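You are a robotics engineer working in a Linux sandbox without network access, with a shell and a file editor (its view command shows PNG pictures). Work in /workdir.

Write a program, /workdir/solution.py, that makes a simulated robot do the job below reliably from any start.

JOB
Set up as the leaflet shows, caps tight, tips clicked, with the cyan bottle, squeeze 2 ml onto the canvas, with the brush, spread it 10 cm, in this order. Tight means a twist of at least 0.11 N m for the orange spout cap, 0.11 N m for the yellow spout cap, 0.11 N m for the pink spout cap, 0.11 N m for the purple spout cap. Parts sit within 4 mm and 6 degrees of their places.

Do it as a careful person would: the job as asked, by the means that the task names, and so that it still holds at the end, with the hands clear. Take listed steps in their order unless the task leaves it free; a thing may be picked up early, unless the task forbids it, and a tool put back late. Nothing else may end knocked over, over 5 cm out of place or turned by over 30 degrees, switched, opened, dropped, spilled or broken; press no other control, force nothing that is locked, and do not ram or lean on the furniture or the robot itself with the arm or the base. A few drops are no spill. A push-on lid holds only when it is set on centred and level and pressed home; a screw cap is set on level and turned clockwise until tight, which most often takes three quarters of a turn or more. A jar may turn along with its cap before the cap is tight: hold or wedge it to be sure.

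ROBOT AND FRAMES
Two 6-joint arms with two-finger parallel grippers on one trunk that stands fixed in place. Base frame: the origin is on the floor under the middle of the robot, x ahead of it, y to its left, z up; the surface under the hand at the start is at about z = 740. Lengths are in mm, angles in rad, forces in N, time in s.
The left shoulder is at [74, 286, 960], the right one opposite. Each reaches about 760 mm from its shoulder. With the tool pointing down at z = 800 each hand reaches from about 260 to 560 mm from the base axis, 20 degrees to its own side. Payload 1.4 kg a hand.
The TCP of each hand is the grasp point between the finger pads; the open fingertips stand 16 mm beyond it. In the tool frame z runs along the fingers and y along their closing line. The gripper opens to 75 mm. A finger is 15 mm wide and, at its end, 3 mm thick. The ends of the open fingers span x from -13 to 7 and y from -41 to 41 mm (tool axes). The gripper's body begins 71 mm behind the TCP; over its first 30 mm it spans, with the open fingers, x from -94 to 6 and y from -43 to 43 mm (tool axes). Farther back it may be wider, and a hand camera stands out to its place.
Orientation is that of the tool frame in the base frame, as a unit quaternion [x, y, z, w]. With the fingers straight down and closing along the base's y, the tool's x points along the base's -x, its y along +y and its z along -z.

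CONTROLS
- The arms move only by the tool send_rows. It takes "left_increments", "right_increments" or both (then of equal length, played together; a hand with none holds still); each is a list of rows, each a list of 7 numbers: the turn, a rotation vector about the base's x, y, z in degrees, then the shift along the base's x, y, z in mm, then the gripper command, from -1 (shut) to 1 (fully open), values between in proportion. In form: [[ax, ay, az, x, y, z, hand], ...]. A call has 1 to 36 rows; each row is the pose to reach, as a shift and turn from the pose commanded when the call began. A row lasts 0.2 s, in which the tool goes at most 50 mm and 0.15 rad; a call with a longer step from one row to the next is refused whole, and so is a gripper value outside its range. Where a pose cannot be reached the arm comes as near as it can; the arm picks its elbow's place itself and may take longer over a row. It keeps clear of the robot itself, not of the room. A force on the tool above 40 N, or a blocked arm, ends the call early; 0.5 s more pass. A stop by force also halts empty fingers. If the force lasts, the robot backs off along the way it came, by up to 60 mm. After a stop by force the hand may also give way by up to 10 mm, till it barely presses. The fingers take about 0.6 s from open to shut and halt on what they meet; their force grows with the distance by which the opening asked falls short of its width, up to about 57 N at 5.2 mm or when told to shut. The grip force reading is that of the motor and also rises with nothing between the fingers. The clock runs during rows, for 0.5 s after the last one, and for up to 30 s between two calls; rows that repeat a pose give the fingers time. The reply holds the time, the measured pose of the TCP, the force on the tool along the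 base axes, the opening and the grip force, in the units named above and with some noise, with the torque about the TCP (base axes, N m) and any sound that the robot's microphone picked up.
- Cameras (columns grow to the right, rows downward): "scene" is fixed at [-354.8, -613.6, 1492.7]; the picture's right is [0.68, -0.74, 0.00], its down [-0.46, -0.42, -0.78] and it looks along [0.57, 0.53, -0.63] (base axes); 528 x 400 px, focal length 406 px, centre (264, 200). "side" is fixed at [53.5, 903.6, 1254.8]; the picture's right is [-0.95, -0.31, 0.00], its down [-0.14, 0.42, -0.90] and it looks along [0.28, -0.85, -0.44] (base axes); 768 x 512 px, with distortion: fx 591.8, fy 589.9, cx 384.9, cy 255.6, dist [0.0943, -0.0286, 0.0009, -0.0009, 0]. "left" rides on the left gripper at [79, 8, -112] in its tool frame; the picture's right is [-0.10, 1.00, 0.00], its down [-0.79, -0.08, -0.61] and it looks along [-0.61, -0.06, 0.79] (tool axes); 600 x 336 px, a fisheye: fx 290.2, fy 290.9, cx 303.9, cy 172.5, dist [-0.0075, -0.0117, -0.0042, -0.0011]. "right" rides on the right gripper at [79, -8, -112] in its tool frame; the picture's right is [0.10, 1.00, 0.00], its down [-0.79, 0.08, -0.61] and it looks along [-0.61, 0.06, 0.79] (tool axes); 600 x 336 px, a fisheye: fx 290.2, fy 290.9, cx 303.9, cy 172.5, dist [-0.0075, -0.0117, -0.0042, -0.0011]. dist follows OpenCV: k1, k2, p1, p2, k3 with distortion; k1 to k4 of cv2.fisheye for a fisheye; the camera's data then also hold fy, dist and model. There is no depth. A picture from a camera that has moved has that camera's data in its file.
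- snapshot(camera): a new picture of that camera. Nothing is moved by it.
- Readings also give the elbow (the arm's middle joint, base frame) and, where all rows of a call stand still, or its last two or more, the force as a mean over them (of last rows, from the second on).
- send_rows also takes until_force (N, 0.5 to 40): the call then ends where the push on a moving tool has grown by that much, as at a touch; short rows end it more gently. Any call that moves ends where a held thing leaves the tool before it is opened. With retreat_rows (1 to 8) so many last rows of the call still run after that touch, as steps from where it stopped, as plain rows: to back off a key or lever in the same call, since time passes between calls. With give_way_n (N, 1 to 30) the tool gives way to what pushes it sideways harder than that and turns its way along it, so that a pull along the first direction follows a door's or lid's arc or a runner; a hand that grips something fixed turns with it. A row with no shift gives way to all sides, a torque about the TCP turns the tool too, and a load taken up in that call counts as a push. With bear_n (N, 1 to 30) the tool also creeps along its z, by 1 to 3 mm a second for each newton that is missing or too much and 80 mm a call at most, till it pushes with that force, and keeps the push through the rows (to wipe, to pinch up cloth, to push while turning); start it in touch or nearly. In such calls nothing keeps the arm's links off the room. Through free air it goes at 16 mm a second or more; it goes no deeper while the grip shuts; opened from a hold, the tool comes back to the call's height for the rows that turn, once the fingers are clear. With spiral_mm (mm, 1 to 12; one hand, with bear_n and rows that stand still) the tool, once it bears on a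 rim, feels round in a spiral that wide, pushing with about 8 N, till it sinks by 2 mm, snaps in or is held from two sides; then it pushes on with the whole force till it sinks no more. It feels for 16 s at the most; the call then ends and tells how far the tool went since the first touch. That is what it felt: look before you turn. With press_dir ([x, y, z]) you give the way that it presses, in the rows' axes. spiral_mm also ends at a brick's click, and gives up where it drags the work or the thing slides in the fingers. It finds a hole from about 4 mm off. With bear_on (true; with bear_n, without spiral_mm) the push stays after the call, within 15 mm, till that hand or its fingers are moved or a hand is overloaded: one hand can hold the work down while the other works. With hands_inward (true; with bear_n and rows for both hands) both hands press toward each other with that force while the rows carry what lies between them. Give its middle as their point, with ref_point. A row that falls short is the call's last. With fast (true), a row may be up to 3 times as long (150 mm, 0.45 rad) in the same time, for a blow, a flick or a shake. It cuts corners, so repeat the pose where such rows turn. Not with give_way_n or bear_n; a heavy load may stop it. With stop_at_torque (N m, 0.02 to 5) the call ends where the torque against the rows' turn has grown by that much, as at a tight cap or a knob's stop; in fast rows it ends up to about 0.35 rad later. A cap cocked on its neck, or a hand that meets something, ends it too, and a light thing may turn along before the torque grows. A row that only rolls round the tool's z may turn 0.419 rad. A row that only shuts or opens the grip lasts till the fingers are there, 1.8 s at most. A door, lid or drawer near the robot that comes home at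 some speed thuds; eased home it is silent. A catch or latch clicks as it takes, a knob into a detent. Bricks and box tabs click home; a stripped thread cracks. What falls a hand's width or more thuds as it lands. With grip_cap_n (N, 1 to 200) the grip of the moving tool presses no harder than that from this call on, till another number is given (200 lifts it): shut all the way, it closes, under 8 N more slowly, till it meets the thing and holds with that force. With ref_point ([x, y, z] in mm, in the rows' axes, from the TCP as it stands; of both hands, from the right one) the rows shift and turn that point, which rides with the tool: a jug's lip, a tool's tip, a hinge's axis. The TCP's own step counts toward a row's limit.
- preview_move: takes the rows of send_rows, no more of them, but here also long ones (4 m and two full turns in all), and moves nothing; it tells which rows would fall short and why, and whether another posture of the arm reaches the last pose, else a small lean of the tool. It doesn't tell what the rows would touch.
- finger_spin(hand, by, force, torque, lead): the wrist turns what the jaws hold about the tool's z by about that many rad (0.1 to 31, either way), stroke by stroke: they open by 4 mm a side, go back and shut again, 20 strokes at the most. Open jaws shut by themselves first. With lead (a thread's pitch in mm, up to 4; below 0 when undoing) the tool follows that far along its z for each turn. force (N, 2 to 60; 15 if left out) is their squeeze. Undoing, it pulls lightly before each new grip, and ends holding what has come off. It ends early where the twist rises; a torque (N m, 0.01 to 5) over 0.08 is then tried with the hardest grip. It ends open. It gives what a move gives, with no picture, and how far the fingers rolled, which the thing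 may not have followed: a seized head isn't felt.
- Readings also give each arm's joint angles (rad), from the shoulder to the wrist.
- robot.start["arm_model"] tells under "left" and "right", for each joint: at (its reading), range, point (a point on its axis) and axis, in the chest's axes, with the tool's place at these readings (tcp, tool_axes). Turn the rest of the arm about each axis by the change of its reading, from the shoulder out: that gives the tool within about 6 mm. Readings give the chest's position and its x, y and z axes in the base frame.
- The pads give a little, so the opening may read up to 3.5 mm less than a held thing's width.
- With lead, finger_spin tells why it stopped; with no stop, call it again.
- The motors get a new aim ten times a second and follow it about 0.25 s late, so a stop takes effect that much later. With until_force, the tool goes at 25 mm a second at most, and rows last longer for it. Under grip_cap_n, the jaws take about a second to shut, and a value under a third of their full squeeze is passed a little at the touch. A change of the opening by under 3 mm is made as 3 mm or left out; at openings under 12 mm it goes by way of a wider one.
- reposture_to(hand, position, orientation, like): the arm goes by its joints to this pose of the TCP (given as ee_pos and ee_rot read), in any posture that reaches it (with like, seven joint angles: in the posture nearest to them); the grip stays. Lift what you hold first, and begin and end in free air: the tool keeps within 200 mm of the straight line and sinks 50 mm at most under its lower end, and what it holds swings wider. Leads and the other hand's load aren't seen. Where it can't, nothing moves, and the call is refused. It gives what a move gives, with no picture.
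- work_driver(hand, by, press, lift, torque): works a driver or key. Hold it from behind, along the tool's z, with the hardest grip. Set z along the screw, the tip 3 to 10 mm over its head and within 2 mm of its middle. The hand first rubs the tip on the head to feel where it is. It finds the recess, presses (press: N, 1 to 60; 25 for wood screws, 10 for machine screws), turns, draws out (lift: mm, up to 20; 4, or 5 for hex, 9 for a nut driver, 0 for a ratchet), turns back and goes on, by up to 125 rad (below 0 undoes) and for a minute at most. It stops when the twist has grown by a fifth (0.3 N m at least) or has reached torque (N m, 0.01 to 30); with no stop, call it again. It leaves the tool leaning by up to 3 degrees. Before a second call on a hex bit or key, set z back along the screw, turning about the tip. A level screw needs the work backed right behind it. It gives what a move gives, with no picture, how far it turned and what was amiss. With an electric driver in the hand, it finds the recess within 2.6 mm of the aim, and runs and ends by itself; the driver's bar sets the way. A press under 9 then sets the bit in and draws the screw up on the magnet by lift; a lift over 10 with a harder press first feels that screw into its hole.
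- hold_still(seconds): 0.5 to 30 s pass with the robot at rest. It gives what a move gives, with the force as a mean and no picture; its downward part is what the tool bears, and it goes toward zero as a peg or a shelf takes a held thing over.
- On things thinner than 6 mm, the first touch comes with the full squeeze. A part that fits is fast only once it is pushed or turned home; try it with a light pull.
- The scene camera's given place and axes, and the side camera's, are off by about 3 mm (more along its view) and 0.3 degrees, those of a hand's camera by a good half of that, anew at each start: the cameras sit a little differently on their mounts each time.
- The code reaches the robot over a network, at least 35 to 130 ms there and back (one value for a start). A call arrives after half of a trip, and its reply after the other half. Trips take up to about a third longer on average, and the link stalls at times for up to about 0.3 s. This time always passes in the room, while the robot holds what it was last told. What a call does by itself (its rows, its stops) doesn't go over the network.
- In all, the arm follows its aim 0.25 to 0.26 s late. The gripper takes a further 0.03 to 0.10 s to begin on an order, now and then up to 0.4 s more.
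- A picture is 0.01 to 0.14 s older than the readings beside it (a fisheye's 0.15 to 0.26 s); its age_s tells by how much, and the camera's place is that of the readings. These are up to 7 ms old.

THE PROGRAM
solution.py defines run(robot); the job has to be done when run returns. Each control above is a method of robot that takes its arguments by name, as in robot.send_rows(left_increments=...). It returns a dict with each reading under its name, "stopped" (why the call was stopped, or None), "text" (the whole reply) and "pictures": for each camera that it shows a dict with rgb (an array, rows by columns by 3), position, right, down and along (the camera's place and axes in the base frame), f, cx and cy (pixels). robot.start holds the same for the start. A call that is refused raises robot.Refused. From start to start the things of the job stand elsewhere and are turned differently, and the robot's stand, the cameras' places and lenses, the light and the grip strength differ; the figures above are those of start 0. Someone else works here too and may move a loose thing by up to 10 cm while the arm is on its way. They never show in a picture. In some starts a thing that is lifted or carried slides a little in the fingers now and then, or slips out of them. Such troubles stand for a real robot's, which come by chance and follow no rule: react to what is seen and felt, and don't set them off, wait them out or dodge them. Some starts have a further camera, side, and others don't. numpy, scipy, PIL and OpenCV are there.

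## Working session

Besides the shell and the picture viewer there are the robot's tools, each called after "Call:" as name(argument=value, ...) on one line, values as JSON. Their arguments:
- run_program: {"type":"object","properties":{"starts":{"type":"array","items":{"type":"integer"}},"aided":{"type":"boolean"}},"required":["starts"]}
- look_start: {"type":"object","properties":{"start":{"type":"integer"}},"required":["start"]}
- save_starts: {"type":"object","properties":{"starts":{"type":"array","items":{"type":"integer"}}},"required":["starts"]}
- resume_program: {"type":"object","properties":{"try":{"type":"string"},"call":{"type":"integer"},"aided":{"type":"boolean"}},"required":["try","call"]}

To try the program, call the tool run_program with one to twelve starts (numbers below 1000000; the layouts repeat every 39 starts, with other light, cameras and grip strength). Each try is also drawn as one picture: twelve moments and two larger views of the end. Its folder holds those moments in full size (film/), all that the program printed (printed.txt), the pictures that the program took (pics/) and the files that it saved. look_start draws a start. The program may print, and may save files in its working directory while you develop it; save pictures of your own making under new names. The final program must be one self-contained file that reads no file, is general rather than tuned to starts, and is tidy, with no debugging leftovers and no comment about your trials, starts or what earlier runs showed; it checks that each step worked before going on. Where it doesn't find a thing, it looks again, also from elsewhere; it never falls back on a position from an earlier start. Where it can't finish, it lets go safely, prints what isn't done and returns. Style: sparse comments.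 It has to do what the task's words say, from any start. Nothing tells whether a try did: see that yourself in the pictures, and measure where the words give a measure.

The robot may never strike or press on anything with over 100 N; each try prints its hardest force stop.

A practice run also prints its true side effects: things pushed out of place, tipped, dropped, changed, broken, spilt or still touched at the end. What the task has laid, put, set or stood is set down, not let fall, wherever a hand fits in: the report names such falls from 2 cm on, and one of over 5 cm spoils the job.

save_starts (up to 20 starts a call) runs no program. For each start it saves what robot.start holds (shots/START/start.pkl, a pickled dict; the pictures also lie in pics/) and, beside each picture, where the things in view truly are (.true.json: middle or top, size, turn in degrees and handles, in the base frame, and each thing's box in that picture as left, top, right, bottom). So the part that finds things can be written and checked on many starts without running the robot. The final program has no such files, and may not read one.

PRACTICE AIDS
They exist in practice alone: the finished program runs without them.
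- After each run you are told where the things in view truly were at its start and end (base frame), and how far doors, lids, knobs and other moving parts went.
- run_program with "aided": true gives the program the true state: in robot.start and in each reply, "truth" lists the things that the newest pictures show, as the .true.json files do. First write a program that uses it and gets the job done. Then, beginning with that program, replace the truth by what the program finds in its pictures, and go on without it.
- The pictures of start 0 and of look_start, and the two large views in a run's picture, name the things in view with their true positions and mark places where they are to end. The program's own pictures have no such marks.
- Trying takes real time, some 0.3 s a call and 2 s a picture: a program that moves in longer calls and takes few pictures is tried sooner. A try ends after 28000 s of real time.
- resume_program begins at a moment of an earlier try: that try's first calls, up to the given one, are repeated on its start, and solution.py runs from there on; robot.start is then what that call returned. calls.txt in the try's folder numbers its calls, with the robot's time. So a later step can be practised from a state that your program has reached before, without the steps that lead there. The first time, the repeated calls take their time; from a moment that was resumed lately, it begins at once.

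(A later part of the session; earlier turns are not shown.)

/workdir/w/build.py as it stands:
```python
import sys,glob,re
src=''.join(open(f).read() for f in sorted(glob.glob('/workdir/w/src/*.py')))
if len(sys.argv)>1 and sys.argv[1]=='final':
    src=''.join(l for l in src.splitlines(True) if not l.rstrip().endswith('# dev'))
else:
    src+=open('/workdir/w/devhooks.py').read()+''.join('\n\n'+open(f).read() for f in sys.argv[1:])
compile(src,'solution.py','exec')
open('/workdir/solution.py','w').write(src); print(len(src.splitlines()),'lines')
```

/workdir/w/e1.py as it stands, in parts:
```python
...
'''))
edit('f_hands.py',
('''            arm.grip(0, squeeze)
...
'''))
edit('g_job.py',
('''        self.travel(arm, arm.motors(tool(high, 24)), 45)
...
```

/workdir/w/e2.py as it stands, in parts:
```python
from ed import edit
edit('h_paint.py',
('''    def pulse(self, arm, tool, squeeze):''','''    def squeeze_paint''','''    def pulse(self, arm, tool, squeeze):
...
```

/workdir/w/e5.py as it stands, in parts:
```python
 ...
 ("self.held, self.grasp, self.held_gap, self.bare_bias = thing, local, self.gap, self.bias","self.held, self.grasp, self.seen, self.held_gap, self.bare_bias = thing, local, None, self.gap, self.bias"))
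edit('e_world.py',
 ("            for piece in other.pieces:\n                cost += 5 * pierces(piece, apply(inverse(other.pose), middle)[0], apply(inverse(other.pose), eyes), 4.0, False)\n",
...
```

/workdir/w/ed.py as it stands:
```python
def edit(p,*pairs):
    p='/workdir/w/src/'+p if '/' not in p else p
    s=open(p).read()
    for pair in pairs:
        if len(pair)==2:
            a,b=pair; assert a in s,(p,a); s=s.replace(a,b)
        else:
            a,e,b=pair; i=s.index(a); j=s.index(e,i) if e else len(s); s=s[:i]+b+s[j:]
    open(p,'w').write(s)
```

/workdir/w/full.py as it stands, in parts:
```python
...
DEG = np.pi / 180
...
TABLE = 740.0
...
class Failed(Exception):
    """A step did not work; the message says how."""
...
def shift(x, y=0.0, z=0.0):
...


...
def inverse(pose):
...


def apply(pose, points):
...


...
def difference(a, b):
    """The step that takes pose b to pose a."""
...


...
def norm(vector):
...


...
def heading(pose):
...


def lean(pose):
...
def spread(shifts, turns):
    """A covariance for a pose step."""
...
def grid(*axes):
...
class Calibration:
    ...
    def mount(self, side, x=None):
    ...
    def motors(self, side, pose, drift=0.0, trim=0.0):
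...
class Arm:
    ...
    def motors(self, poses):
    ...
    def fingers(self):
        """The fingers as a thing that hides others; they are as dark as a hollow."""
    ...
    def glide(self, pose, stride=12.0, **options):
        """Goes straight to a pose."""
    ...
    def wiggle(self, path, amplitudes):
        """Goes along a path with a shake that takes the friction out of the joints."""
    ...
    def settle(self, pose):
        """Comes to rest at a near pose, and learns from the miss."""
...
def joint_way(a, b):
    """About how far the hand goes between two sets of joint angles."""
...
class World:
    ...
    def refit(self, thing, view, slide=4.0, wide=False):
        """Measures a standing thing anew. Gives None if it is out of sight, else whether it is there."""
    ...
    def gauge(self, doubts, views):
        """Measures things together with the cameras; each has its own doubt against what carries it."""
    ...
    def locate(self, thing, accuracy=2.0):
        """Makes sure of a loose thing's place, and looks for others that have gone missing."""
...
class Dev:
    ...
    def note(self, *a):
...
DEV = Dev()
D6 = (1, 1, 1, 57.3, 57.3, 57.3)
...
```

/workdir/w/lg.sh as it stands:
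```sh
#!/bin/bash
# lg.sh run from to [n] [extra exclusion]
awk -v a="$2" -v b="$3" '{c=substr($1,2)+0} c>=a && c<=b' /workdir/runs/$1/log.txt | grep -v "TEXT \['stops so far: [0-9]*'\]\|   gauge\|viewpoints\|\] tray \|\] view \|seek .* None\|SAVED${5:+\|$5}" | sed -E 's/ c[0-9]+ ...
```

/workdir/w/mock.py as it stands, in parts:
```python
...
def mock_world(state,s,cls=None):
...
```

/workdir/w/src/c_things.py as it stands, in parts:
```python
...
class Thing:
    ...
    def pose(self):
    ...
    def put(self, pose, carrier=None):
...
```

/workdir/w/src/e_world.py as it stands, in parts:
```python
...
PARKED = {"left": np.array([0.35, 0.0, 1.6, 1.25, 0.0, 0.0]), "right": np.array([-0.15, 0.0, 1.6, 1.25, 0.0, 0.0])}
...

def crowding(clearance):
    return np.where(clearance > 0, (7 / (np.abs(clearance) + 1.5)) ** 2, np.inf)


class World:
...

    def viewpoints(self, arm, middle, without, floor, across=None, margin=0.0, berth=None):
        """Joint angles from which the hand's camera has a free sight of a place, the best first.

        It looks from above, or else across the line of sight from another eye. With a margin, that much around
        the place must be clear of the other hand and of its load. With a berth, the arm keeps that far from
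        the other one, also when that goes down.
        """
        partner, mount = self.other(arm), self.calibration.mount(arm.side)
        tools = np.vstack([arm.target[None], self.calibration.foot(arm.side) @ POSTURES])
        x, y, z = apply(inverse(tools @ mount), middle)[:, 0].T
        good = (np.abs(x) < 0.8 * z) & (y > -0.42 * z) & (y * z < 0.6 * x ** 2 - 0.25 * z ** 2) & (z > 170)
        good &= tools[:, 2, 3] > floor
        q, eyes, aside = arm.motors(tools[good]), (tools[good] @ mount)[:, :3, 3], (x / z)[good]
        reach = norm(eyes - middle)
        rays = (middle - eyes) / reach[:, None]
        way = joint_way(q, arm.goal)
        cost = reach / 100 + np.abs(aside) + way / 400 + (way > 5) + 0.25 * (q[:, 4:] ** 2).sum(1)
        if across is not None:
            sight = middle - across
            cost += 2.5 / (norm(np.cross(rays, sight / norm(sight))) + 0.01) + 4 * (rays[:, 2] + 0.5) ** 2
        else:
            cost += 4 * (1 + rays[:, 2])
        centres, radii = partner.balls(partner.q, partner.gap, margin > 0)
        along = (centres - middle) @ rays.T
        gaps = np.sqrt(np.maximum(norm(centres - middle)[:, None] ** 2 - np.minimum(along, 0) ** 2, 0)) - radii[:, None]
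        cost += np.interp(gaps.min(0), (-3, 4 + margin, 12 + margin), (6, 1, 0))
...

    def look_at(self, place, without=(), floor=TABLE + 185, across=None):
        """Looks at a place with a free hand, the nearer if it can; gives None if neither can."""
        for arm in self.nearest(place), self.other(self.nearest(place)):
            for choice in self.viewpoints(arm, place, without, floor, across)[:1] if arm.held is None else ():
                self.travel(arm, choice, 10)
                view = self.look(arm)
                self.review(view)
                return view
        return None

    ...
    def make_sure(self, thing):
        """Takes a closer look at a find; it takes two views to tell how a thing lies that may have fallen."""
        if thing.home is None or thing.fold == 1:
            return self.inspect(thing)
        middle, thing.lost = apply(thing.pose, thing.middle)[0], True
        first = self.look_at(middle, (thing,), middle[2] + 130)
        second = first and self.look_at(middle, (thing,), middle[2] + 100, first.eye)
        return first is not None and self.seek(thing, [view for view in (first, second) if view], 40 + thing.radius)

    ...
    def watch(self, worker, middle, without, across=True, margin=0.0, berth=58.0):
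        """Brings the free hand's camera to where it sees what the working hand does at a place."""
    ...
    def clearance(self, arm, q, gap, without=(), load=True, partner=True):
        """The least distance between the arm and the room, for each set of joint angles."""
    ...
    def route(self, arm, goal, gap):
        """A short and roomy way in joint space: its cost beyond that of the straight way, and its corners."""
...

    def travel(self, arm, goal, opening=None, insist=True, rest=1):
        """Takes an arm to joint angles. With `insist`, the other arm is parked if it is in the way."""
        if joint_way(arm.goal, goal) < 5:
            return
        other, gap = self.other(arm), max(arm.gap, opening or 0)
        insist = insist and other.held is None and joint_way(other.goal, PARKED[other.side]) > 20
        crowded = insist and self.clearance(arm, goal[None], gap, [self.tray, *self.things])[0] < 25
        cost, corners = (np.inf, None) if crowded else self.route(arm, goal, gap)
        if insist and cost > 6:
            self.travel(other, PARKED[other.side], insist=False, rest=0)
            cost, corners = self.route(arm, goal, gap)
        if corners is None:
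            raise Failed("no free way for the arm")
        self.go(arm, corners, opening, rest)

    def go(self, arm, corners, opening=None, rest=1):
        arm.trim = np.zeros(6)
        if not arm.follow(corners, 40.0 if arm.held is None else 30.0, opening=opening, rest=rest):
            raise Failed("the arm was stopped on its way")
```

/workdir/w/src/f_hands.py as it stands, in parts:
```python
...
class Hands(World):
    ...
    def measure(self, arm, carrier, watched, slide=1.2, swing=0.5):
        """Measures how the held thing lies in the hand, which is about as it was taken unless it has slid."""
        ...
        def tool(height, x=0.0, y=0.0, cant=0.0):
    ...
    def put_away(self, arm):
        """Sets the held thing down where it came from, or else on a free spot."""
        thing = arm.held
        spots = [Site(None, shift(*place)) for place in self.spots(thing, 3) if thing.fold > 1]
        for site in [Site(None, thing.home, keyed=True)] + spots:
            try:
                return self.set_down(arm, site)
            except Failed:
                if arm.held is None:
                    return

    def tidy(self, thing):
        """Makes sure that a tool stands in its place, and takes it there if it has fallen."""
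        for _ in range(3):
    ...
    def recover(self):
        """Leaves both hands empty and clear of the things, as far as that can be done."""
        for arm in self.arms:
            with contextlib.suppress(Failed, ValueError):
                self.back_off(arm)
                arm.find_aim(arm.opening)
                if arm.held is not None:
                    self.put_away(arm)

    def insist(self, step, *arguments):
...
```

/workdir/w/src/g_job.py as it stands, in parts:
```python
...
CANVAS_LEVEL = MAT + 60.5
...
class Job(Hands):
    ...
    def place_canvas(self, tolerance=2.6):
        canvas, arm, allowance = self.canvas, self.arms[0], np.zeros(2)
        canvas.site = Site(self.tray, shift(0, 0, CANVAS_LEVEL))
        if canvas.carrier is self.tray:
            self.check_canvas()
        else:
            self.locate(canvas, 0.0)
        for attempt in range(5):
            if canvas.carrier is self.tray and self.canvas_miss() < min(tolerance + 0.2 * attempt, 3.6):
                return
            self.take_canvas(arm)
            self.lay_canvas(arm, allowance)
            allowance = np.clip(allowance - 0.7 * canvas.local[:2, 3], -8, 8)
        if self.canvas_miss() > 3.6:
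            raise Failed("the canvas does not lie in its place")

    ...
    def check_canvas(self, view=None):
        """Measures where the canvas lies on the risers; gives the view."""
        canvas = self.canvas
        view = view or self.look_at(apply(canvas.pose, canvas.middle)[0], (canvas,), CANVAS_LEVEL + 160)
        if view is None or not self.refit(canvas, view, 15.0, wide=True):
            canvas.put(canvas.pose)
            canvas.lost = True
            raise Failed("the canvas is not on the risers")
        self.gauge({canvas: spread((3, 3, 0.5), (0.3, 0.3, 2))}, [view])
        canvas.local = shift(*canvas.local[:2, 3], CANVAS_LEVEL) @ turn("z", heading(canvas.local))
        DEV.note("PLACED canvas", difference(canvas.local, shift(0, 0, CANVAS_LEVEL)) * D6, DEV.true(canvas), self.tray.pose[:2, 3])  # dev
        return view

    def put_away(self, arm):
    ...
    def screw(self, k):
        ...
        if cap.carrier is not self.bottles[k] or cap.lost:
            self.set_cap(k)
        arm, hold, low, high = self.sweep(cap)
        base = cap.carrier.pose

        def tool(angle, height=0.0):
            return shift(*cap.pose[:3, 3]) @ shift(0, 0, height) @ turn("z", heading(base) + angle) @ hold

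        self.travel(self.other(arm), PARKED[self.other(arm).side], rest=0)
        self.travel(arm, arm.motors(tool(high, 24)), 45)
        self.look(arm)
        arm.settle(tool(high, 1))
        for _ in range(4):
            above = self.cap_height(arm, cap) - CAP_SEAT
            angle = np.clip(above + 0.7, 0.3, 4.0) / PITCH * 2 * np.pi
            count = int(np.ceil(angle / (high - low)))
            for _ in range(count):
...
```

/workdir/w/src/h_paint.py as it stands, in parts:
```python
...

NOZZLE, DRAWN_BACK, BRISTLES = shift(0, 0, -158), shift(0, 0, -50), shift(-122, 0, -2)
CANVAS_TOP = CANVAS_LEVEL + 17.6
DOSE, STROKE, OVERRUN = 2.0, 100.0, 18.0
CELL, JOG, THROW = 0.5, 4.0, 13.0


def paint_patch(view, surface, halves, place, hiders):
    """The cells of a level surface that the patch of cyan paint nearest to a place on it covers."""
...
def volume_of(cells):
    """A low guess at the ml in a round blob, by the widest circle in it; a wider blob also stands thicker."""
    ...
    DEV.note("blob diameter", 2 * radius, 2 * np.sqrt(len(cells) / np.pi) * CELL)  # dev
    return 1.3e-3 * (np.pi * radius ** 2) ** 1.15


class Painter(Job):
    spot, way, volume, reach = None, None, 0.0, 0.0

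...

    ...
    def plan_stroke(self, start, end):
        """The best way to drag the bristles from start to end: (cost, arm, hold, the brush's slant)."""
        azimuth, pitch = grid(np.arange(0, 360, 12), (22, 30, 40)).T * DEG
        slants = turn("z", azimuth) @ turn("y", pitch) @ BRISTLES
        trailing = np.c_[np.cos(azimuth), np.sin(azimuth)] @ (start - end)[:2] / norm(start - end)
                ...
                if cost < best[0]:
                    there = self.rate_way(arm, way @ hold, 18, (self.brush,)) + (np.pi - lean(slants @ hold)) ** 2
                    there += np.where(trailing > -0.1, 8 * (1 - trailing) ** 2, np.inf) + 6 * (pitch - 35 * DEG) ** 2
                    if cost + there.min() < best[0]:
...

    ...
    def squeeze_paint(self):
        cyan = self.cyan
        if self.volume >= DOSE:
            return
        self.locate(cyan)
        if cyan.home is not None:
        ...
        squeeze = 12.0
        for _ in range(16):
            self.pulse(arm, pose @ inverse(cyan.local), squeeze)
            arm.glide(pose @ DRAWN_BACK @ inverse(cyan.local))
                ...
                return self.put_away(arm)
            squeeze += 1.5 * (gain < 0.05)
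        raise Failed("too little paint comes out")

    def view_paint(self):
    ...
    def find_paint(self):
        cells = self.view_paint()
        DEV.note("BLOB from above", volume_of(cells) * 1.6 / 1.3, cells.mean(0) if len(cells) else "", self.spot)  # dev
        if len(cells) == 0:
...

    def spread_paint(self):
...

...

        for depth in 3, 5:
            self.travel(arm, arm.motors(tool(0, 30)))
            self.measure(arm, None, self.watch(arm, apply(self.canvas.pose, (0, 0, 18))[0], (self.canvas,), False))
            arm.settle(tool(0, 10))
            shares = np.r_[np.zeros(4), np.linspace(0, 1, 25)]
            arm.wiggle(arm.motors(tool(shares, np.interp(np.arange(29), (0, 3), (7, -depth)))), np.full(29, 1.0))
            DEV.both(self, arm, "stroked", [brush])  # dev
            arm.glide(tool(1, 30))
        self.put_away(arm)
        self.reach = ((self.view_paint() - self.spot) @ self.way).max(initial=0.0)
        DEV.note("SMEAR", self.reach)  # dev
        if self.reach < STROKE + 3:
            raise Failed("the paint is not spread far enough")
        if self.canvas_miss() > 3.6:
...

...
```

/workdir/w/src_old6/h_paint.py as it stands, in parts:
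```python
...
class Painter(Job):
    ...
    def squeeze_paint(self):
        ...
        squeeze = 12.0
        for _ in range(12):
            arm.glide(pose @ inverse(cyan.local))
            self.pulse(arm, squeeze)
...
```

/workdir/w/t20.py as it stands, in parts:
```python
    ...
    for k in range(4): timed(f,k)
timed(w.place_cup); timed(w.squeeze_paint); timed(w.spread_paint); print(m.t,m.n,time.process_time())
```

View /workdir/w/a.png

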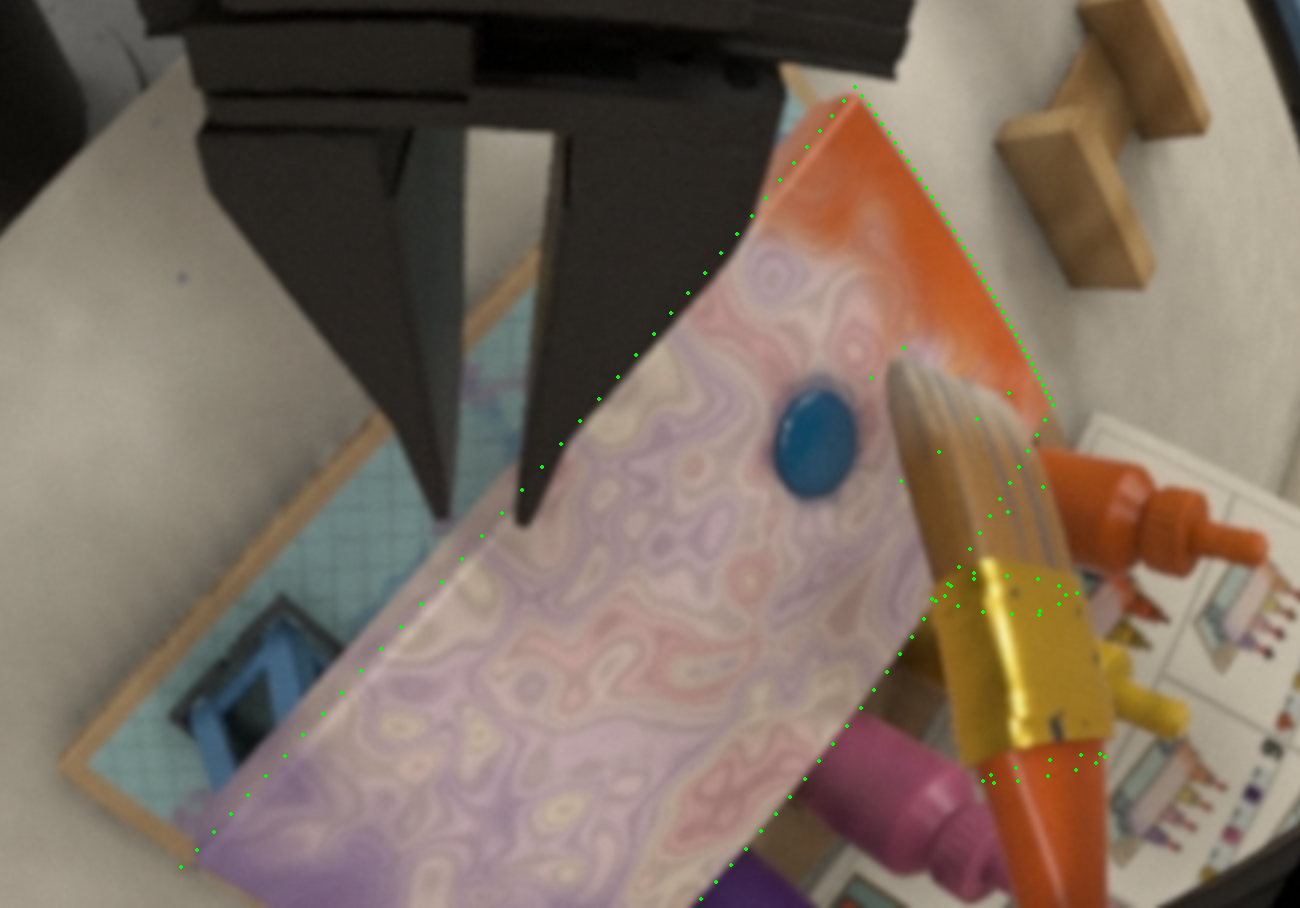

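```bash
cd /workdir/w; cat > /tmp/e.py <<'EOF'
import sys; sys.path.insert(0,'/workdir/w')
from ed import edit
edit('e_world.py',
('''def crowding(clearance):''','''def in_sight(cameras, points, slack=0.0):
    """Whether points lie well within a hand camera's picture and clear of its fingers."""
    x, y, z = np.moveaxis(apply(inverse(cameras), points), -1, 0)
    return (np.abs(x) < (0.8 + 2 * slack) * z) & (y > -(0.42 + slack) * z) & (y * z < 0.6 * x ** 2 - (0.25 - slack / 2) * z ** 2) & (z > 170)


def crowding(clearance):'''),
('''across=None, margin=0.0, berth=None):
        """Joint angles from which the hand's camera has a free sight of a place, the best first.
''','''across=None, margin=0.0, berth=None, marks=None):
        """Joint angles from which the hand's camera has a free sight of a place, and if it can of some marks, the best first.
'''),
('''        x, y, z = apply(inverse(tools @ mount), middle)[:, 0].T
''','''        reach = norm(eyes - middle)''','''        tools = tools[in_sight(tools @ mount, middle)[:, 0] & (tools[:, 2, 3] > floor)]
        q, cameras = arm.motors(tools), tools @ mount
        eyes, (x, _, z) = cameras[:, :3, 3], apply(inverse(cameras), middle)[:, 0].T
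'''),
('''np.abs(aside) + way / 400 + (way > 5) + 0.25 * (q[:, 4:] ** 2).sum(1)
''','''np.abs(x / z) + way / 400 + (way > 5) + 0.25 * (q[:, 4:] ** 2).sum(1)
        if marks is not None:
            cost += 12 * (1 - in_sight(cameras, marks, 0.17).mean(1))
'''),
('''floor=TABLE + 185, across=None):''','''floor=TABLE + 185, **options):'''),
('''self.viewpoints(arm, place, without, floor, across)[:1]''','''self.viewpoints(arm, place, without, floor, **options)[:1]'''),
('''middle[2] + 100, first.eye)''','''middle[2] + 100, across=first.eye)'''),
('''    def travel(self, arm, goal, opening=None, insist=True, rest=1):
''','''    def go(self''','''    def travel(self, arm, goal, opening=None, rest=1):
        """Takes an arm to joint angles; the other arm is parked if it is in the way and can be."""
        if joint_way(arm.goal, goal) < 5:
            return
        other, gap = self.other(arm), max(arm.gap, opening or 0)
        movable = other.held is None and joint_way(other.goal, PARKED[other.side]) > 20
        crowded = movable and self.clearance(arm, goal[None], gap, [self.tray, *self.things])[0] < 25
        cost, corners = (np.inf, None) if crowded else self.route(arm, goal, gap)
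        if movable and cost > 6:
            retreat = self.route(other, PARKED[other.side], other.gap)[1]
            if retreat is not None:
                self.go(other, retreat, rest=0)
            corners = self.route(arm, goal, gap)[1]
        if corners is None:
            raise Failed("no free way for the arm")
        self.go(arm, corners, opening, rest)

    def park(self, arm):
        self.travel(arm, PARKED[arm.side], rest=0)

'''),
)
edit('g_job.py',
('''        self.travel(self.other(arm), PARKED[self.other(arm).side], rest=0)''','''        self.park(self.other(arm))'''),
('''        view = view or self.look_at(apply(canvas.pose, canvas.middle)[0], (canvas,), CANVAS_LEVEL + 160)''',
'''        marks = apply(canvas.pose, grid((-45, -15, 15, 45), np.arange(-110, 111, 44), [17.6]))
        view = view or self.look_at(marks.mean(0), (canvas,), CANVAS_LEVEL + 160, marks=marks)'''),
)
edit('f_hands.py',
('''                if arm.held is None:
                    return

''','''                if arm.held is None:
                    return
        raise Failed(f"the {thing.name} cannot be put down")

'''),
)
edit('h_paint.py',
('''shift(-122, 0, -2)''','''shift(-120, 0, -4)'''),
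('''    spot, way, volume, reach = None, None, 0.0, 0.0''','''    spot, way, volume, reach, depth = None, None, 0.0, 0.0, 3.0'''),
('''(22, 30, 40)).T * DEG
        slants''','''(22, 30)).T * DEG
        slants'''),
('''(self.brush,)) + (np.pi - lean(slants @ hold)) ** 2
                    there += np.where(trailing > -0.1, 8 * (1 - trailing) ** 2, np.inf) + 6 * (pitch - 35 * DEG) ** 2''',
'''(self.brush,)) + 2 * (np.pi - lean(slants @ hold)) ** 2
                    there += np.where(trailing > -0.1, 8 * (1 - trailing) ** 2, np.inf)'''),
('''        for depth in 3, 5:
''','''        self.put_away(arm)
        self.reach''','''        self.travel(arm, arm.motors(tool(0, 30)))
        self.measure(arm, None, self.watch(arm, apply(self.canvas.pose, (0, 0, 18))[0], (self.canvas,), False))
        self.park(self.other(arm))
        for _ in range(2):
            self.travel(arm, arm.motors(tool(0, 30)))
            arm.settle(tool(0, 10))
            shares = np.r_[np.zeros(4), np.linspace(0, 1, 25)]
            arm.wiggle(arm.motors(tool(shares, np.interp(np.arange(29), (0, 3), (7, -self.depth)))), np.full(29, 1.0))
            DEV.note("stroked at depth", self.depth, difference(arm.pose, tool(1, -self.depth)) * D6)  # dev
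            arm.glide(tool(1, 30))
            self.depth = min(self.depth + 2, 12)
'''),
)
EOF
python /tmp/e.py && grep -n "insist=\|travel(.*PARKED" src/*.py; cat > t92.py <<'EOF'
from mock import *
for s in 43,46,47,48,50,51:
    w,m=mock_world(f'/workdir/runs/034_start{s}/state_cyan_bottle_back.pkl',s%39)
    marks=apply(w.canvas.pose,grid((-45, -15, 15, 45), np.arange(-110, 111, 44), [17.6]))
    for mk in None,marks:
      for arm in w.arms:
        q=w.viewpoints(arm,marks.mean(0),(w.canvas,),CANVAS_LEVEL+160,marks=mk)[0]
        C=w.calibration.tool(arm.side,q)@w.calibration.mount(arm.side)
        print(s,arm.side,'marks' if mk is not None else '-','%.2f'%in_sight(C,marks,0.17).mean(),'%.0f'%norm(C[:3,3]-marks.mean(0)),end=' | ')
    start,end=apply(w.canvas.pose,[w.spot-15*w.way,w.spot+118*w.way])
    cost,arm,hold,slant=w.plan_stroke(start,end)
    print('%.1f'%cost,arm.side,'%.0f %.0f %.0f %.0f'%(180-lean(hold)/DEG,heading(slant)/DEG,lean(slant)/DEG,180-lean(slant@hold)/DEG))
EOF
python t92.py; ./lg.sh 034_start43 130 175 60 "tray|gauge|settle|viewpoints|sent" | cut -c1-170
```

```text
src/e_world.py:318:        self.travel(arm, PARKED[arm.side])
src/e_world.py:438:        self.travel(arm, PARKED[arm.side], rest=0)
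src/f_hands.py:408:                self.travel(arm, PARKED[arm.side])
43 left - 0.58 270 | 43 right - 0.75 278 | 43 left marks 1.00 312 | 43 right marks 0.96 270 | 1.7 right 37 60 22 15
46 left - 1.00 296 | 46 right - 0.71 289 | 46 left marks 1.00 296 | 46 right marks 1.00 355 | 1.4 right 37 60 22 15
47 left - 0.75 263 | 47 right - 0.58 274 | 47 left marks 1.00 303 | 47 right marks 1.00 317 | 3.3 left 16 -84 22 6
48 left - 0.38 274 | 48 right - 0.54 278 | 48 left marks 1.00 308 | 48 right marks 1.00 353 | 1.5 right 31 60 22 9
50 left - 0.83 276 | 50 right - 0.50 304 | 50 left marks 0.96 343 | 50 right marks 1.00 304 | 1.4 right 37 72 22 15
51 left - 0.79 274 | 51 right - 0.67 307 | 51 left marks 1.00 288 | 51 right marks 0.92 287 | 2.1 left 16 -96 22 6
[131 t313] measured canvas ((0.81), (75.0)) [477.03 44.4 833.01] lean 7.18 
[131 t313] canvas miss [-1.2 0.91 -1.84 0.48 0.42 -0.61]
[132 t317] sent l miss [-1.2 1.9 -2. ] gap 17.50 gf 53.10 
[132 t317] settle [-1.23 1.92 -2.02 1.93 0.96 3.53]
[134 t317] measured canvas ((0.84), (75.0)) [479.77 43.14 837. ] lean 7.04 
[134 t317] canvas miss [ 1.25 -0.86 1.55 -0.09 0. -0.07]
[135 t320] sent l miss [-0. -0.2 -0.7] gap 17.50 gf 53.20 
[135 t320] touched [ 0.04 0.19 -1.34 0.34 0.09 0.14]
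[137 t322] sent l miss [-1.5 -0.3 -2.8] gap 35.70 gf 0.10 
[139 t325] sent l miss [-1.5 -0.4 -1.4] gap 35.70 gf 0.10 
[140 t325] refit canvas 0.43 59.00 [-0.29 0.24 0.03 0.01 0. -0.42] [0.61 0.47]
[140 t325] TROUBLE Failed the canvas is not on the risers
[141 t328] sent l miss [1.6 1.9 1.2] gap 35.70 gf 0.10 
[142 t331] sent r miss [ 0.1 -0.9 4. ] gap 10.40 gf 0.10 
[143 t335] sent r miss [-3.5 -0.5 -2.1] gap 10.40 gf 0.00 
[144 t340] sent l miss [ 1.7 -0.3 2. ] gap 9.40 gf 0.00 
[145 t340] find canvas [470.42 31.99 814.2 ] 0.01 0.53 43.00
[145 t340] find canvas [481.51 17.64 755.7 ] 1.29 0.41 42.00
[145 t340] find canvas [470.42 31.99 814.2 ] 0.01 0.53 43.00
[145 t340] seek canvas (0.53, array([477.68, 45.44, 814.24]))
[146 t343] sent l miss [ 0.7 -1.2 -1.1] gap 9.40 gf 0.00 
[147 t343] refit canvas 0.76 47.00 [ 0.55 0.1 0.08 0. -0. -0.37] [0.5 1.01]
[147 t343] canvas hold [ -8. 122.] -65.00 -1.00 3.00 3.00 9.63
[148 t349] sent l miss [-99. 124.6 -68.7] gap 44.40 gf 0.00 
[149 t354] sent l miss [-1.2 0.1 -5.4] gap 44.20 gf 0.10 
[151 t358] sent l miss [ 1.6 -0.2 1.8] gap 44.40 gf 0.10 
[151 t358] settle [ 1.58 -0.2 1.79 -2.8 -3.16 3.11]
[152 t360] sent l miss [-0.7 -3.6 -2.5] gap 44.40 gf 0.20 
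[152 t360] at grasp [-0.71 -3.59 -2.45 -0.07 0.23 0.3 ]
[153 t361] sent l miss [-1.8 -2.5 -3.9] gap 17.70 gf 53.00 {'grip_cap_n': 200.0} 
[153 t361] gripped [-1.77 -2.48 -3.89 -0.16 0.71 0.16]
[154 t363] sent l miss [-1.1 -0.9 2.7] gap 17.50 gf 53.10 
[155 t364] sent l miss [-1.1 -2. 2. ] gap 17.50 gf 52.30 
[156 t369] sent r miss [-1.7 1.1 -4.8] gap 10.40 gf 0.10 
[158 t369] measured canvas ((0.86), (84.0)) [479.47 42.21 848.73] lean 2.56 
[159 t373] sent l miss [-0.6 -1.2 0.2] gap 17.50 gf 53.10 
[159 t373] settle [-0.6 -1.19 0.21 -2.23 9.23 -0.04]
[161 t373] measured canvas ((0.87), (82.0)) [479.32 45.82 828.79] lean 2.84 
[161 t373] canvas miss [ 0.47 1.49 -0.51 -0.01 -0.45 -0.05]
[162 t377] sent l miss [-1.9 -1.5 -1.4] gap 17.50 gf 52.90 
[162 t377] settle [-1.86 -1.49 -1.41 -2.24 5.48 2.93]
[164 t377] measured canvas ((0.86), (86.0)) [480.66 46.89 829.94] lean 3.02 
[164 t377] canvas miss [ 1.97 2.61 1.03 0.16 -0.4 -0.11]
[165 t380] sent l miss [0.7 0.7 0.9] gap 17.50 gf 53.50 
[165 t380] settle [ 0.7 0.69 0.9 -0.51 1.12 -4.7 ]
[167 t380] measured canvas ((0.89), (86.0)) [477.87 43.13 828.23] lean 2.96 
[167 t380] canvas miss [-1.11 -1.13 -1.08 -0.03 -0.03 0.06]
[168 t383] sent l miss [ 0.2 0.3 -1.1] gap 17.50 gf 53.10 
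[168 t383] touched [-0.24 -0.31 -0.91 0.05 -0.14 0.04]
[170 t386] sent l miss [-0.6 -0.2 -2.8] gap 35.70 gf 0.10 
[172 t389] sent l miss [1.4 3.6 0.6] gap 35.70 gf 0.20 
[173 t389] refit canvas 0.71 57.00 [ 0.55 1.74 -0.13 0.03 -0.01 -0.3 ] [0.45 0.42]
[173 t389] PLACED canvas [ 0.43 1.69 0. 0. 0. -0.27] [478.94 43.99]
[173 t389] STEP orange bottle
[173 t389] plan orange bottle 1.31 left direct 37.00
[174 t394] sent r miss [-2.7 -1.2 -2.4] gap 10.40 gf 0.00 
[175 t401] sent l miss [-1.3 -0.8 -3.7] gap 38.80 gf 0.10 
```

```bash
cd /workdir/runs; for d in 02[0-9]_* 03*; do if grep -q "DOSE" $d/log.txt 2>/dev/null; then echo "$d $(grep -E 'DOSE ' $d/log.txt | awk '{printf "%s:%s ", $5, $7}' | cut -c1-150)"; fi; done; cat /workdir/w/t80.py; awk '/STEP squeezing/,/STEP cyan/' 034_start46/log.txt | grep -E "sent|DOSE|pulse|aim|blob" | sed -E 's/lag \[[^]]*\]//; s/F \[.*T \[[^]]*\]//' | cut -c1-140 | sed -n 8,32p
```

```text
023_start1 8.00:0.00 9.00:0.00 10.00:556.75 10.00:554.25 11.00:785.25 
023_start15 8.00:0.00 9.00:0.00 10.00:260.25 10.00:547.75 10.00:738.75 8.00:0.00 9.00:0.00 10.00:405.00 10.00:682.50 8.00:0.00 9.00:0.00 10.00:0.00 11.00:82.00 11
024_start0 10.50:0.00 12.00:1.31 12.00:3.68 
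024_start1 10.50:0.00 12.00:1.30 12.00:3.45 
024_start15 10.50:1.66 10.50:3.12 
024_start3 10.50:1.84 10.50:1.87 12.00:3.62 
024_start36 10.50:10.45 
024_start6 10.50:0.00 12.00:0.59 12.00:0.87 12.00:1.70 12.00:2.31 
025_start13 
025_start16 
025_start17 12.00:1.54 12.00:3.27 
025_start18 12.00:1.30 12.00:2.71 
025_start19 12.00:1.99 12.00:4.22 
025_start20 12.00:2.59 
025_start21 12.00:1.54 12.00:2.62 
025_start22 12.00:1.70 12.00:3.65 
025_start24 12.00:1.61 12.00:3.36 
025_start26 12.00:2.26 
029_start13 12.00:0.96 
029_start17 12.00:2.04 
029_start22 12.00:4.03 
029_start25 12.00:1.84 12.00:3.22 
029_start26 12.00:3.03 
029_start28 12.00:1.76 12.00:3.56 
031_start13 
031_start22 
032_start13 
033_start22 
034_start43 12.00:0.79 12.00:1.50 12.00:2.50 
034_start46 12.00:0.87 12.00:2.25 
034_start47 12.00:0.75 12.00:1.71 12.00:2.78 
034_start48 12.00:1.31 12.00:2.28 
034_start50 12.00:1.09 12.00:2.21 
034_start51 12.00:0.79 12.00:2.05 
import glob,re,sys
for f in sorted(glob.glob('/workdir/runs/02[4-9]*/log.txt')+glob.glob('/workdir/runs/03*/log.txt')):
    if len(sys.argv)>1 and not any(a in f for a in sys.argv[1:]): continue
    out=[];on=False
    for l in open(f):
        if 'STEP' in l: on='squeez' in l
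        if not on: continue
        m=re.search(r"gap ([\d.]+) gf ([\d.]+).*grip_cap_n': ([\d.]+)",l)
        if m: out.append(f"c{float(m[3]):g}:{float(m[2]):g}@{float(m[1]):g}")
        m=re.search(r"DOSE.* volume ([\d.]+)",l)
        if m: out.append(f"={m[1]} |")
    if out: print(f.split('/')[-2],' '.join(out[:17]))
[585 t1478 c144]   sent l  miss [-1.9  0.7 -0.3] gap 9.40 gf 0.00   
[586 t1483 c144]   sent r  miss [-106.3  139.4  -24.2] gap 44.80 gf 5.90   
[587 t1488 c144]   sent r  miss [-0.1 -0.7 -1.6] gap 44.80 gf 5.60   
[588 t1491 c144]   sent l  miss [-1.2 -1.8 -2.1] gap 9.40 gf 0.00   
[590 t1493 c145]   sent r  miss [0.  0.5 1.9] gap 44.80 gf 5.70   
[591 t1494 c145]   sent r  miss [-0.2 -0.4 -0.2] gap 44.80 gf 10.40  {'grip_cap_n': 12.0} 
[591 t1494 c145] pulse lasted 1.00
[592 t1495 c145]   sent r  miss [0.6 0.3 5.7] gap 44.80 gf 6.40  {'grip_cap_n': 2.0} 
[593 t1497 c145]   sent r  miss [ 1.1 -1.8  6.8] gap 44.80 gf 6.00   
[594 t1497 c145] blob diameter 19.10 20.43
[594 t1497 c145] blob diameter 19.10 20.43
[594 t1497 c145] DOSE 12.00 volume 0.87 [-20.09  66.02   1.  ]
[595 t1500 c145]   sent r  miss [-0.9  0.5  1.5] gap 44.80 gf 6.10   
[596 t1501 c146]   sent r  miss [-0.4 -0.2  0.6] gap 44.80 gf 10.80  {'grip_cap_n': np.float64(12.0)} 
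[596 t1501 c146] pulse lasted 1.00
[597 t1502 c146]   sent r  miss [0.2 0.1 5.3] gap 44.80 gf 5.80  {'grip_cap_n': 2.0} 
[598 t1504 c146]   sent r  miss [ 1.7 -2.7  7.2] gap 44.80 gf 6.20   
[599 t1504 c146] blob diameter 28.86 30.39
[599 t1504 c146] blob diameter 28.86 30.39
[599 t1504 c146] DOSE 12.00 volume 2.25 [-19.78  65.97   1.  ]
[600 t1508 c146]   sent l  miss [-1.8 -0.5  0.4] gap 9.40 gf 0.10   
[601 t1512 c146]   sent r  miss [  70.5 -100.8  -96.7] gap 44.80 gf 5.60   
[602 t1517 c146]   sent r  miss [1.9 0.2 0.2] gap 44.80 gf 5.50   
[604 t1520 c146]   sent r  miss [ 1.  -0.7  4. ] gap 44.80 gf 5.90   
[605 t1522 c146]   sent r  miss [ 0.9 -1.4 -3.4] gap 44.80 gf 5.50   
```

```bash
cd /workdir/w; cat > /tmp/e.py <<'EOF'
import sys; sys.path.insert(0,'/workdir/w')
from ed import edit
edit('g_job.py',
('''        if canvas.carrier is self.tray:
            self.check_canvas()
        else:
            self.locate(canvas, 0.0)
''','''        if canvas.carrier is not self.tray:
            self.locate(canvas, 0.0)
        if abs(canvas.pose[2, 3] - CANVAS_LEVEL) < 3:
            self.check_canvas()
'''),
('''        marks = apply(canvas.pose, grid((-45, -15''','''        self.gauge({canvas: spread((3, 3, 0.5)''',
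'''        if view is None or not self.refit(canvas, view, 15.0, wide=True):
            marks = apply(canvas.pose, grid((-45, -15, 15, 45), np.arange(-110, 111, 44), [17.6]))
            view = self.look_at(marks.mean(0), (canvas,), CANVAS_LEVEL + 160, marks=marks)
            if view is None or not self.refit(canvas, view, 15.0, wide=True):
                canvas.put(canvas.pose)
                canvas.lost = True
                raise Failed("the canvas is not on the risers")
        canvas.put(canvas.pose, self.tray)
'''),
)
edit('h_paint.py',
('''1.3e-3 *''','''1.37e-3 *'''),
('''CELL, JOG, THROW = 0.5, 4.0, 13.0
''','''CELL, JOG, THROW = 0.5, 4.0, 13.0
# About how many ml more a pulse gives for each N more.
FLOW = 0.5
'''),
('''        if self.volume >= DOSE:
            return
        self.locate(cyan)''','''        if self.spot is not None:
            self.volume = volume_of(self.view_paint())
        if self.volume >= DOSE:
            return
        self.locate(cyan)'''),
('''            squeeze += 1.5 * (gain < 0.05)
''','''            squeeze += np.clip((max(0.6 * (DOSE - self.volume), 0.25) - gain) / FLOW, -1.5, 1.5)
            if squeeze > 16:
                break
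'''),
('''        for _ in range(16):
            self.pulse''','''        for _ in range(12):
            self.pulse'''),
('''volume_of(cells) * 1.6 / 1.3''','''volume_of(cells) * 1.6 / 1.37'''),
)
EOF
python /tmp/e.py && sed -n '/def check_canvas/,/return view/p' src/g_job.py; sed -n '/def put/,/^$/p' src/c_things.py; sed -n '/def squeeze_paint/,/def steps/p' src/h_paint.py
```

```text
    def check_canvas(self, view=None):
        """Measures where the canvas lies on the risers; gives the view."""
        canvas = self.canvas
        if view is None or not self.refit(canvas, view, 15.0, wide=True):
            marks = apply(canvas.pose, grid((-45, -15, 15, 45), np.arange(-110, 111, 44), [17.6]))
            view = self.look_at(marks.mean(0), (canvas,), CANVAS_LEVEL + 160, marks=marks)
            if view is None or not self.refit(canvas, view, 15.0, wide=True):
                canvas.put(canvas.pose)
                canvas.lost = True
                raise Failed("the canvas is not on the risers")
        canvas.put(canvas.pose, self.tray)
        self.gauge({canvas: spread((3, 3, 0.5), (0.3, 0.3, 2))}, [view])
        canvas.local = shift(*canvas.local[:2, 3], CANVAS_LEVEL) @ turn("z", heading(canvas.local))
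        DEV.note("PLACED canvas", difference(canvas.local, shift(0, 0, CANVAS_LEVEL)) * D6, DEV.true(canvas), self.tray.pose[:2, 3])  # dev
        return view
    def put(self, pose, carrier=None):
        self.carrier, self.local = carrier, pose if carrier is None else inverse(carrier.pose) @ pose

    def squeeze_paint(self):
        cyan = self.cyan
        if self.spot is not None:
            self.volume = volume_of(self.view_paint())
        if self.volume >= DOSE:
            return
        self.locate(cyan)
        if cyan.home is not None:
            self.tidy(cyan)
        if self.spot is None:
            self.locate(self.brush, np.inf)
            self.spot, self.way = self.plan_painting()
        place = apply(self.canvas.pose, self.spot)[0]
        cost, arm, hold = self.plan_squeeze(place)
        if np.isinf(cost):
            raise Failed("the cyan bottle cannot be brought over the canvas")
        self.pick(arm, cyan, hold)
        self.measure(arm, None, False)
        DEV.dose_test(self, arm)  # dev
        poses, costs = self.aims(arm, place, inverse(cyan.local))
        pose = poses[costs.argmin()]
        DEV.note("aim", costs.min(), lean(pose) / DEG - 90, "az", np.arctan2(pose[1, 2], pose[0, 2]) / DEG, "closing", (pose @ inverse(cyan.local))[2, 1])  # dev
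        if np.isinf(costs.min()):
            raise Failed("the cyan bottle lies badly in the hand")
        arm.grip(0, LIGHT)
        self.travel(arm, arm.motors(pose @ inverse(cyan.local)))
        self.watch(arm, place, (self.canvas,), False, 22.0)
        self.measure(arm, None, False)
        squeeze = 12.0
        for _ in range(12):
            self.pulse(arm, pose @ inverse(cyan.local), squeeze)
            arm.glide(pose @ DRAWN_BACK @ inverse(cyan.local))
            cells = self.paint_cells(self.look(self.other(arm)), [cyan, arm.fingers()])
            gain, self.volume = volume_of(cells) - self.volume, volume_of(cells)
            DEV.note("DOSE", squeeze, "volume", self.volume, cells.mean(0) if len(cells) else "")  # dev
            if self.volume >= DOSE:
                return self.put_away(arm)
            squeeze += np.clip((max(0.6 * (DOSE - self.volume), 0.25) - gain) / FLOW, -1.5, 1.5)
            if squeeze > 16:
                break
        raise Failed("too little paint comes out")

    def view_paint(self):
        return self.paint_cells(self.check_canvas(), [arm.fingers() for arm in self.arms])

    def find_paint(self):
        cells = self.view_paint()
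        DEV.note("BLOB from above", volume_of(cells) * 1.6 / 1.37, cells.mean(0) if len(cells) else "", self.spot)  # dev
        if len(cells) == 0:
            raise Failed("no paint is seen on the canvas")
        self.spot = np.r_[cells.mean(0)[:2], 17.6]

    def spread_paint(self):
        brush = self.brush
        self.locate(brush, 2.0)
        start, end = apply(self.canvas.pose, [self.spot - 15 * self.way, self.spot + (STROKE + OVERRUN) * self.way])
        cost, *plan = self.plan_stroke(start, end)
        if np.isinf(cost):
            raise Failed("the brush cannot be brought over the canvas")
        arm, hold, slant = plan
        self.pick(arm, brush, hold)

        def tool(share, height):
            return shift(0, 0, height) @ shift(*(start + np.multiply.outer(share, end - start)).T) @ slant @ inverse(brush.local)

        self.travel(arm, arm.motors(tool(0, 30)))
        self.measure(arm, None, self.watch(arm, apply(self.canvas.pose, (0, 0, 18))[0], (self.canvas,), False))
        self.park(self.other(arm))
        for _ in range(2):
            self.travel(arm, arm.motors(tool(0, 30)))
            arm.settle(tool(0, 10))
            shares = np.r_[np.zeros(4), np.linspace(0, 1, 25)]
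            arm.wiggle(arm.motors(tool(shares, np.interp(np.arange(29), (0, 3), (7, -self.depth)))), np.full(29, 1.0))
            DEV.note("stroked at depth", self.depth, difference(arm.pose, tool(1, -self.depth)) * D6)  # dev
            arm.glide(tool(1, 30))
            self.depth = min(self.depth + 2, 12)
        self.put_away(arm)
        self.reach = ((self.view_paint() - self.spot) @ self.way).max(initial=0.0)
        DEV.note("SMEAR", self.reach)  # dev
        if self.reach < STROKE + 3:
            raise Failed("the paint is not spread far enough")
        if self.canvas_miss() > 3.6:
            self.place_canvas()

    def steps(self):
```

```bash
cd /workdir/w; python build.py y5.py; sed -i 's/timed(w.squeeze_paint); timed(w.spread_paint)/timed(w.squeeze_paint); timed(w.find_paint); timed(w.spread_paint)/' t20.py; timeout 500 python t20.py 034_start48 2>&1 | tail -9 | cut -c1-160; cat > sm.sh <<'EOF'
#!/bin/bash
cd /workdir/runs
for d in $1_*; do echo "== $d $(grep -E 'DOSE ' $d/log.txt | awk '{printf "%s:%s ", $5, $7}') above $(grep BLOB $d/log.txt | awk '{printf "%s ", $7}') smear $(grep SMEAR $d/log.txt | awk '{printf "%s ", $5}') slid $(grep -c SLID $d/log.txt)"; grep -hE "TROUBLE|GAVE|CRASH" $d/log.txt | cut -c1-150; done
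EOF
chmod +x sm.sh
```

```text
2547 lines
  File "/workdir/w/t20.py", line 13, in <module>
    timed(w.place_cup); timed(w.squeeze_paint); timed(w.find_paint); timed(w.spread_paint); print(m.t,m.n,time.process_time())
                                                                     ~~~~~^^^^^^^^^^^^^^^^
  File "/workdir/w/t20.py", line 8, in timed
    t,c,n=m.t,time.process_time(),m.n; f(*a); print(f.__name__,a,'sim %.0f cpu %.1f pics %d'%(m.t-t,time.process_time()-c,m.n-n),flush=True)
                                       ~^^^^
  File "/workdir/w/full.py", line 2336, in spread_paint
    raise Failed("the paint is not spread far enough")
full.Failed: the paint is not spread far enough
```

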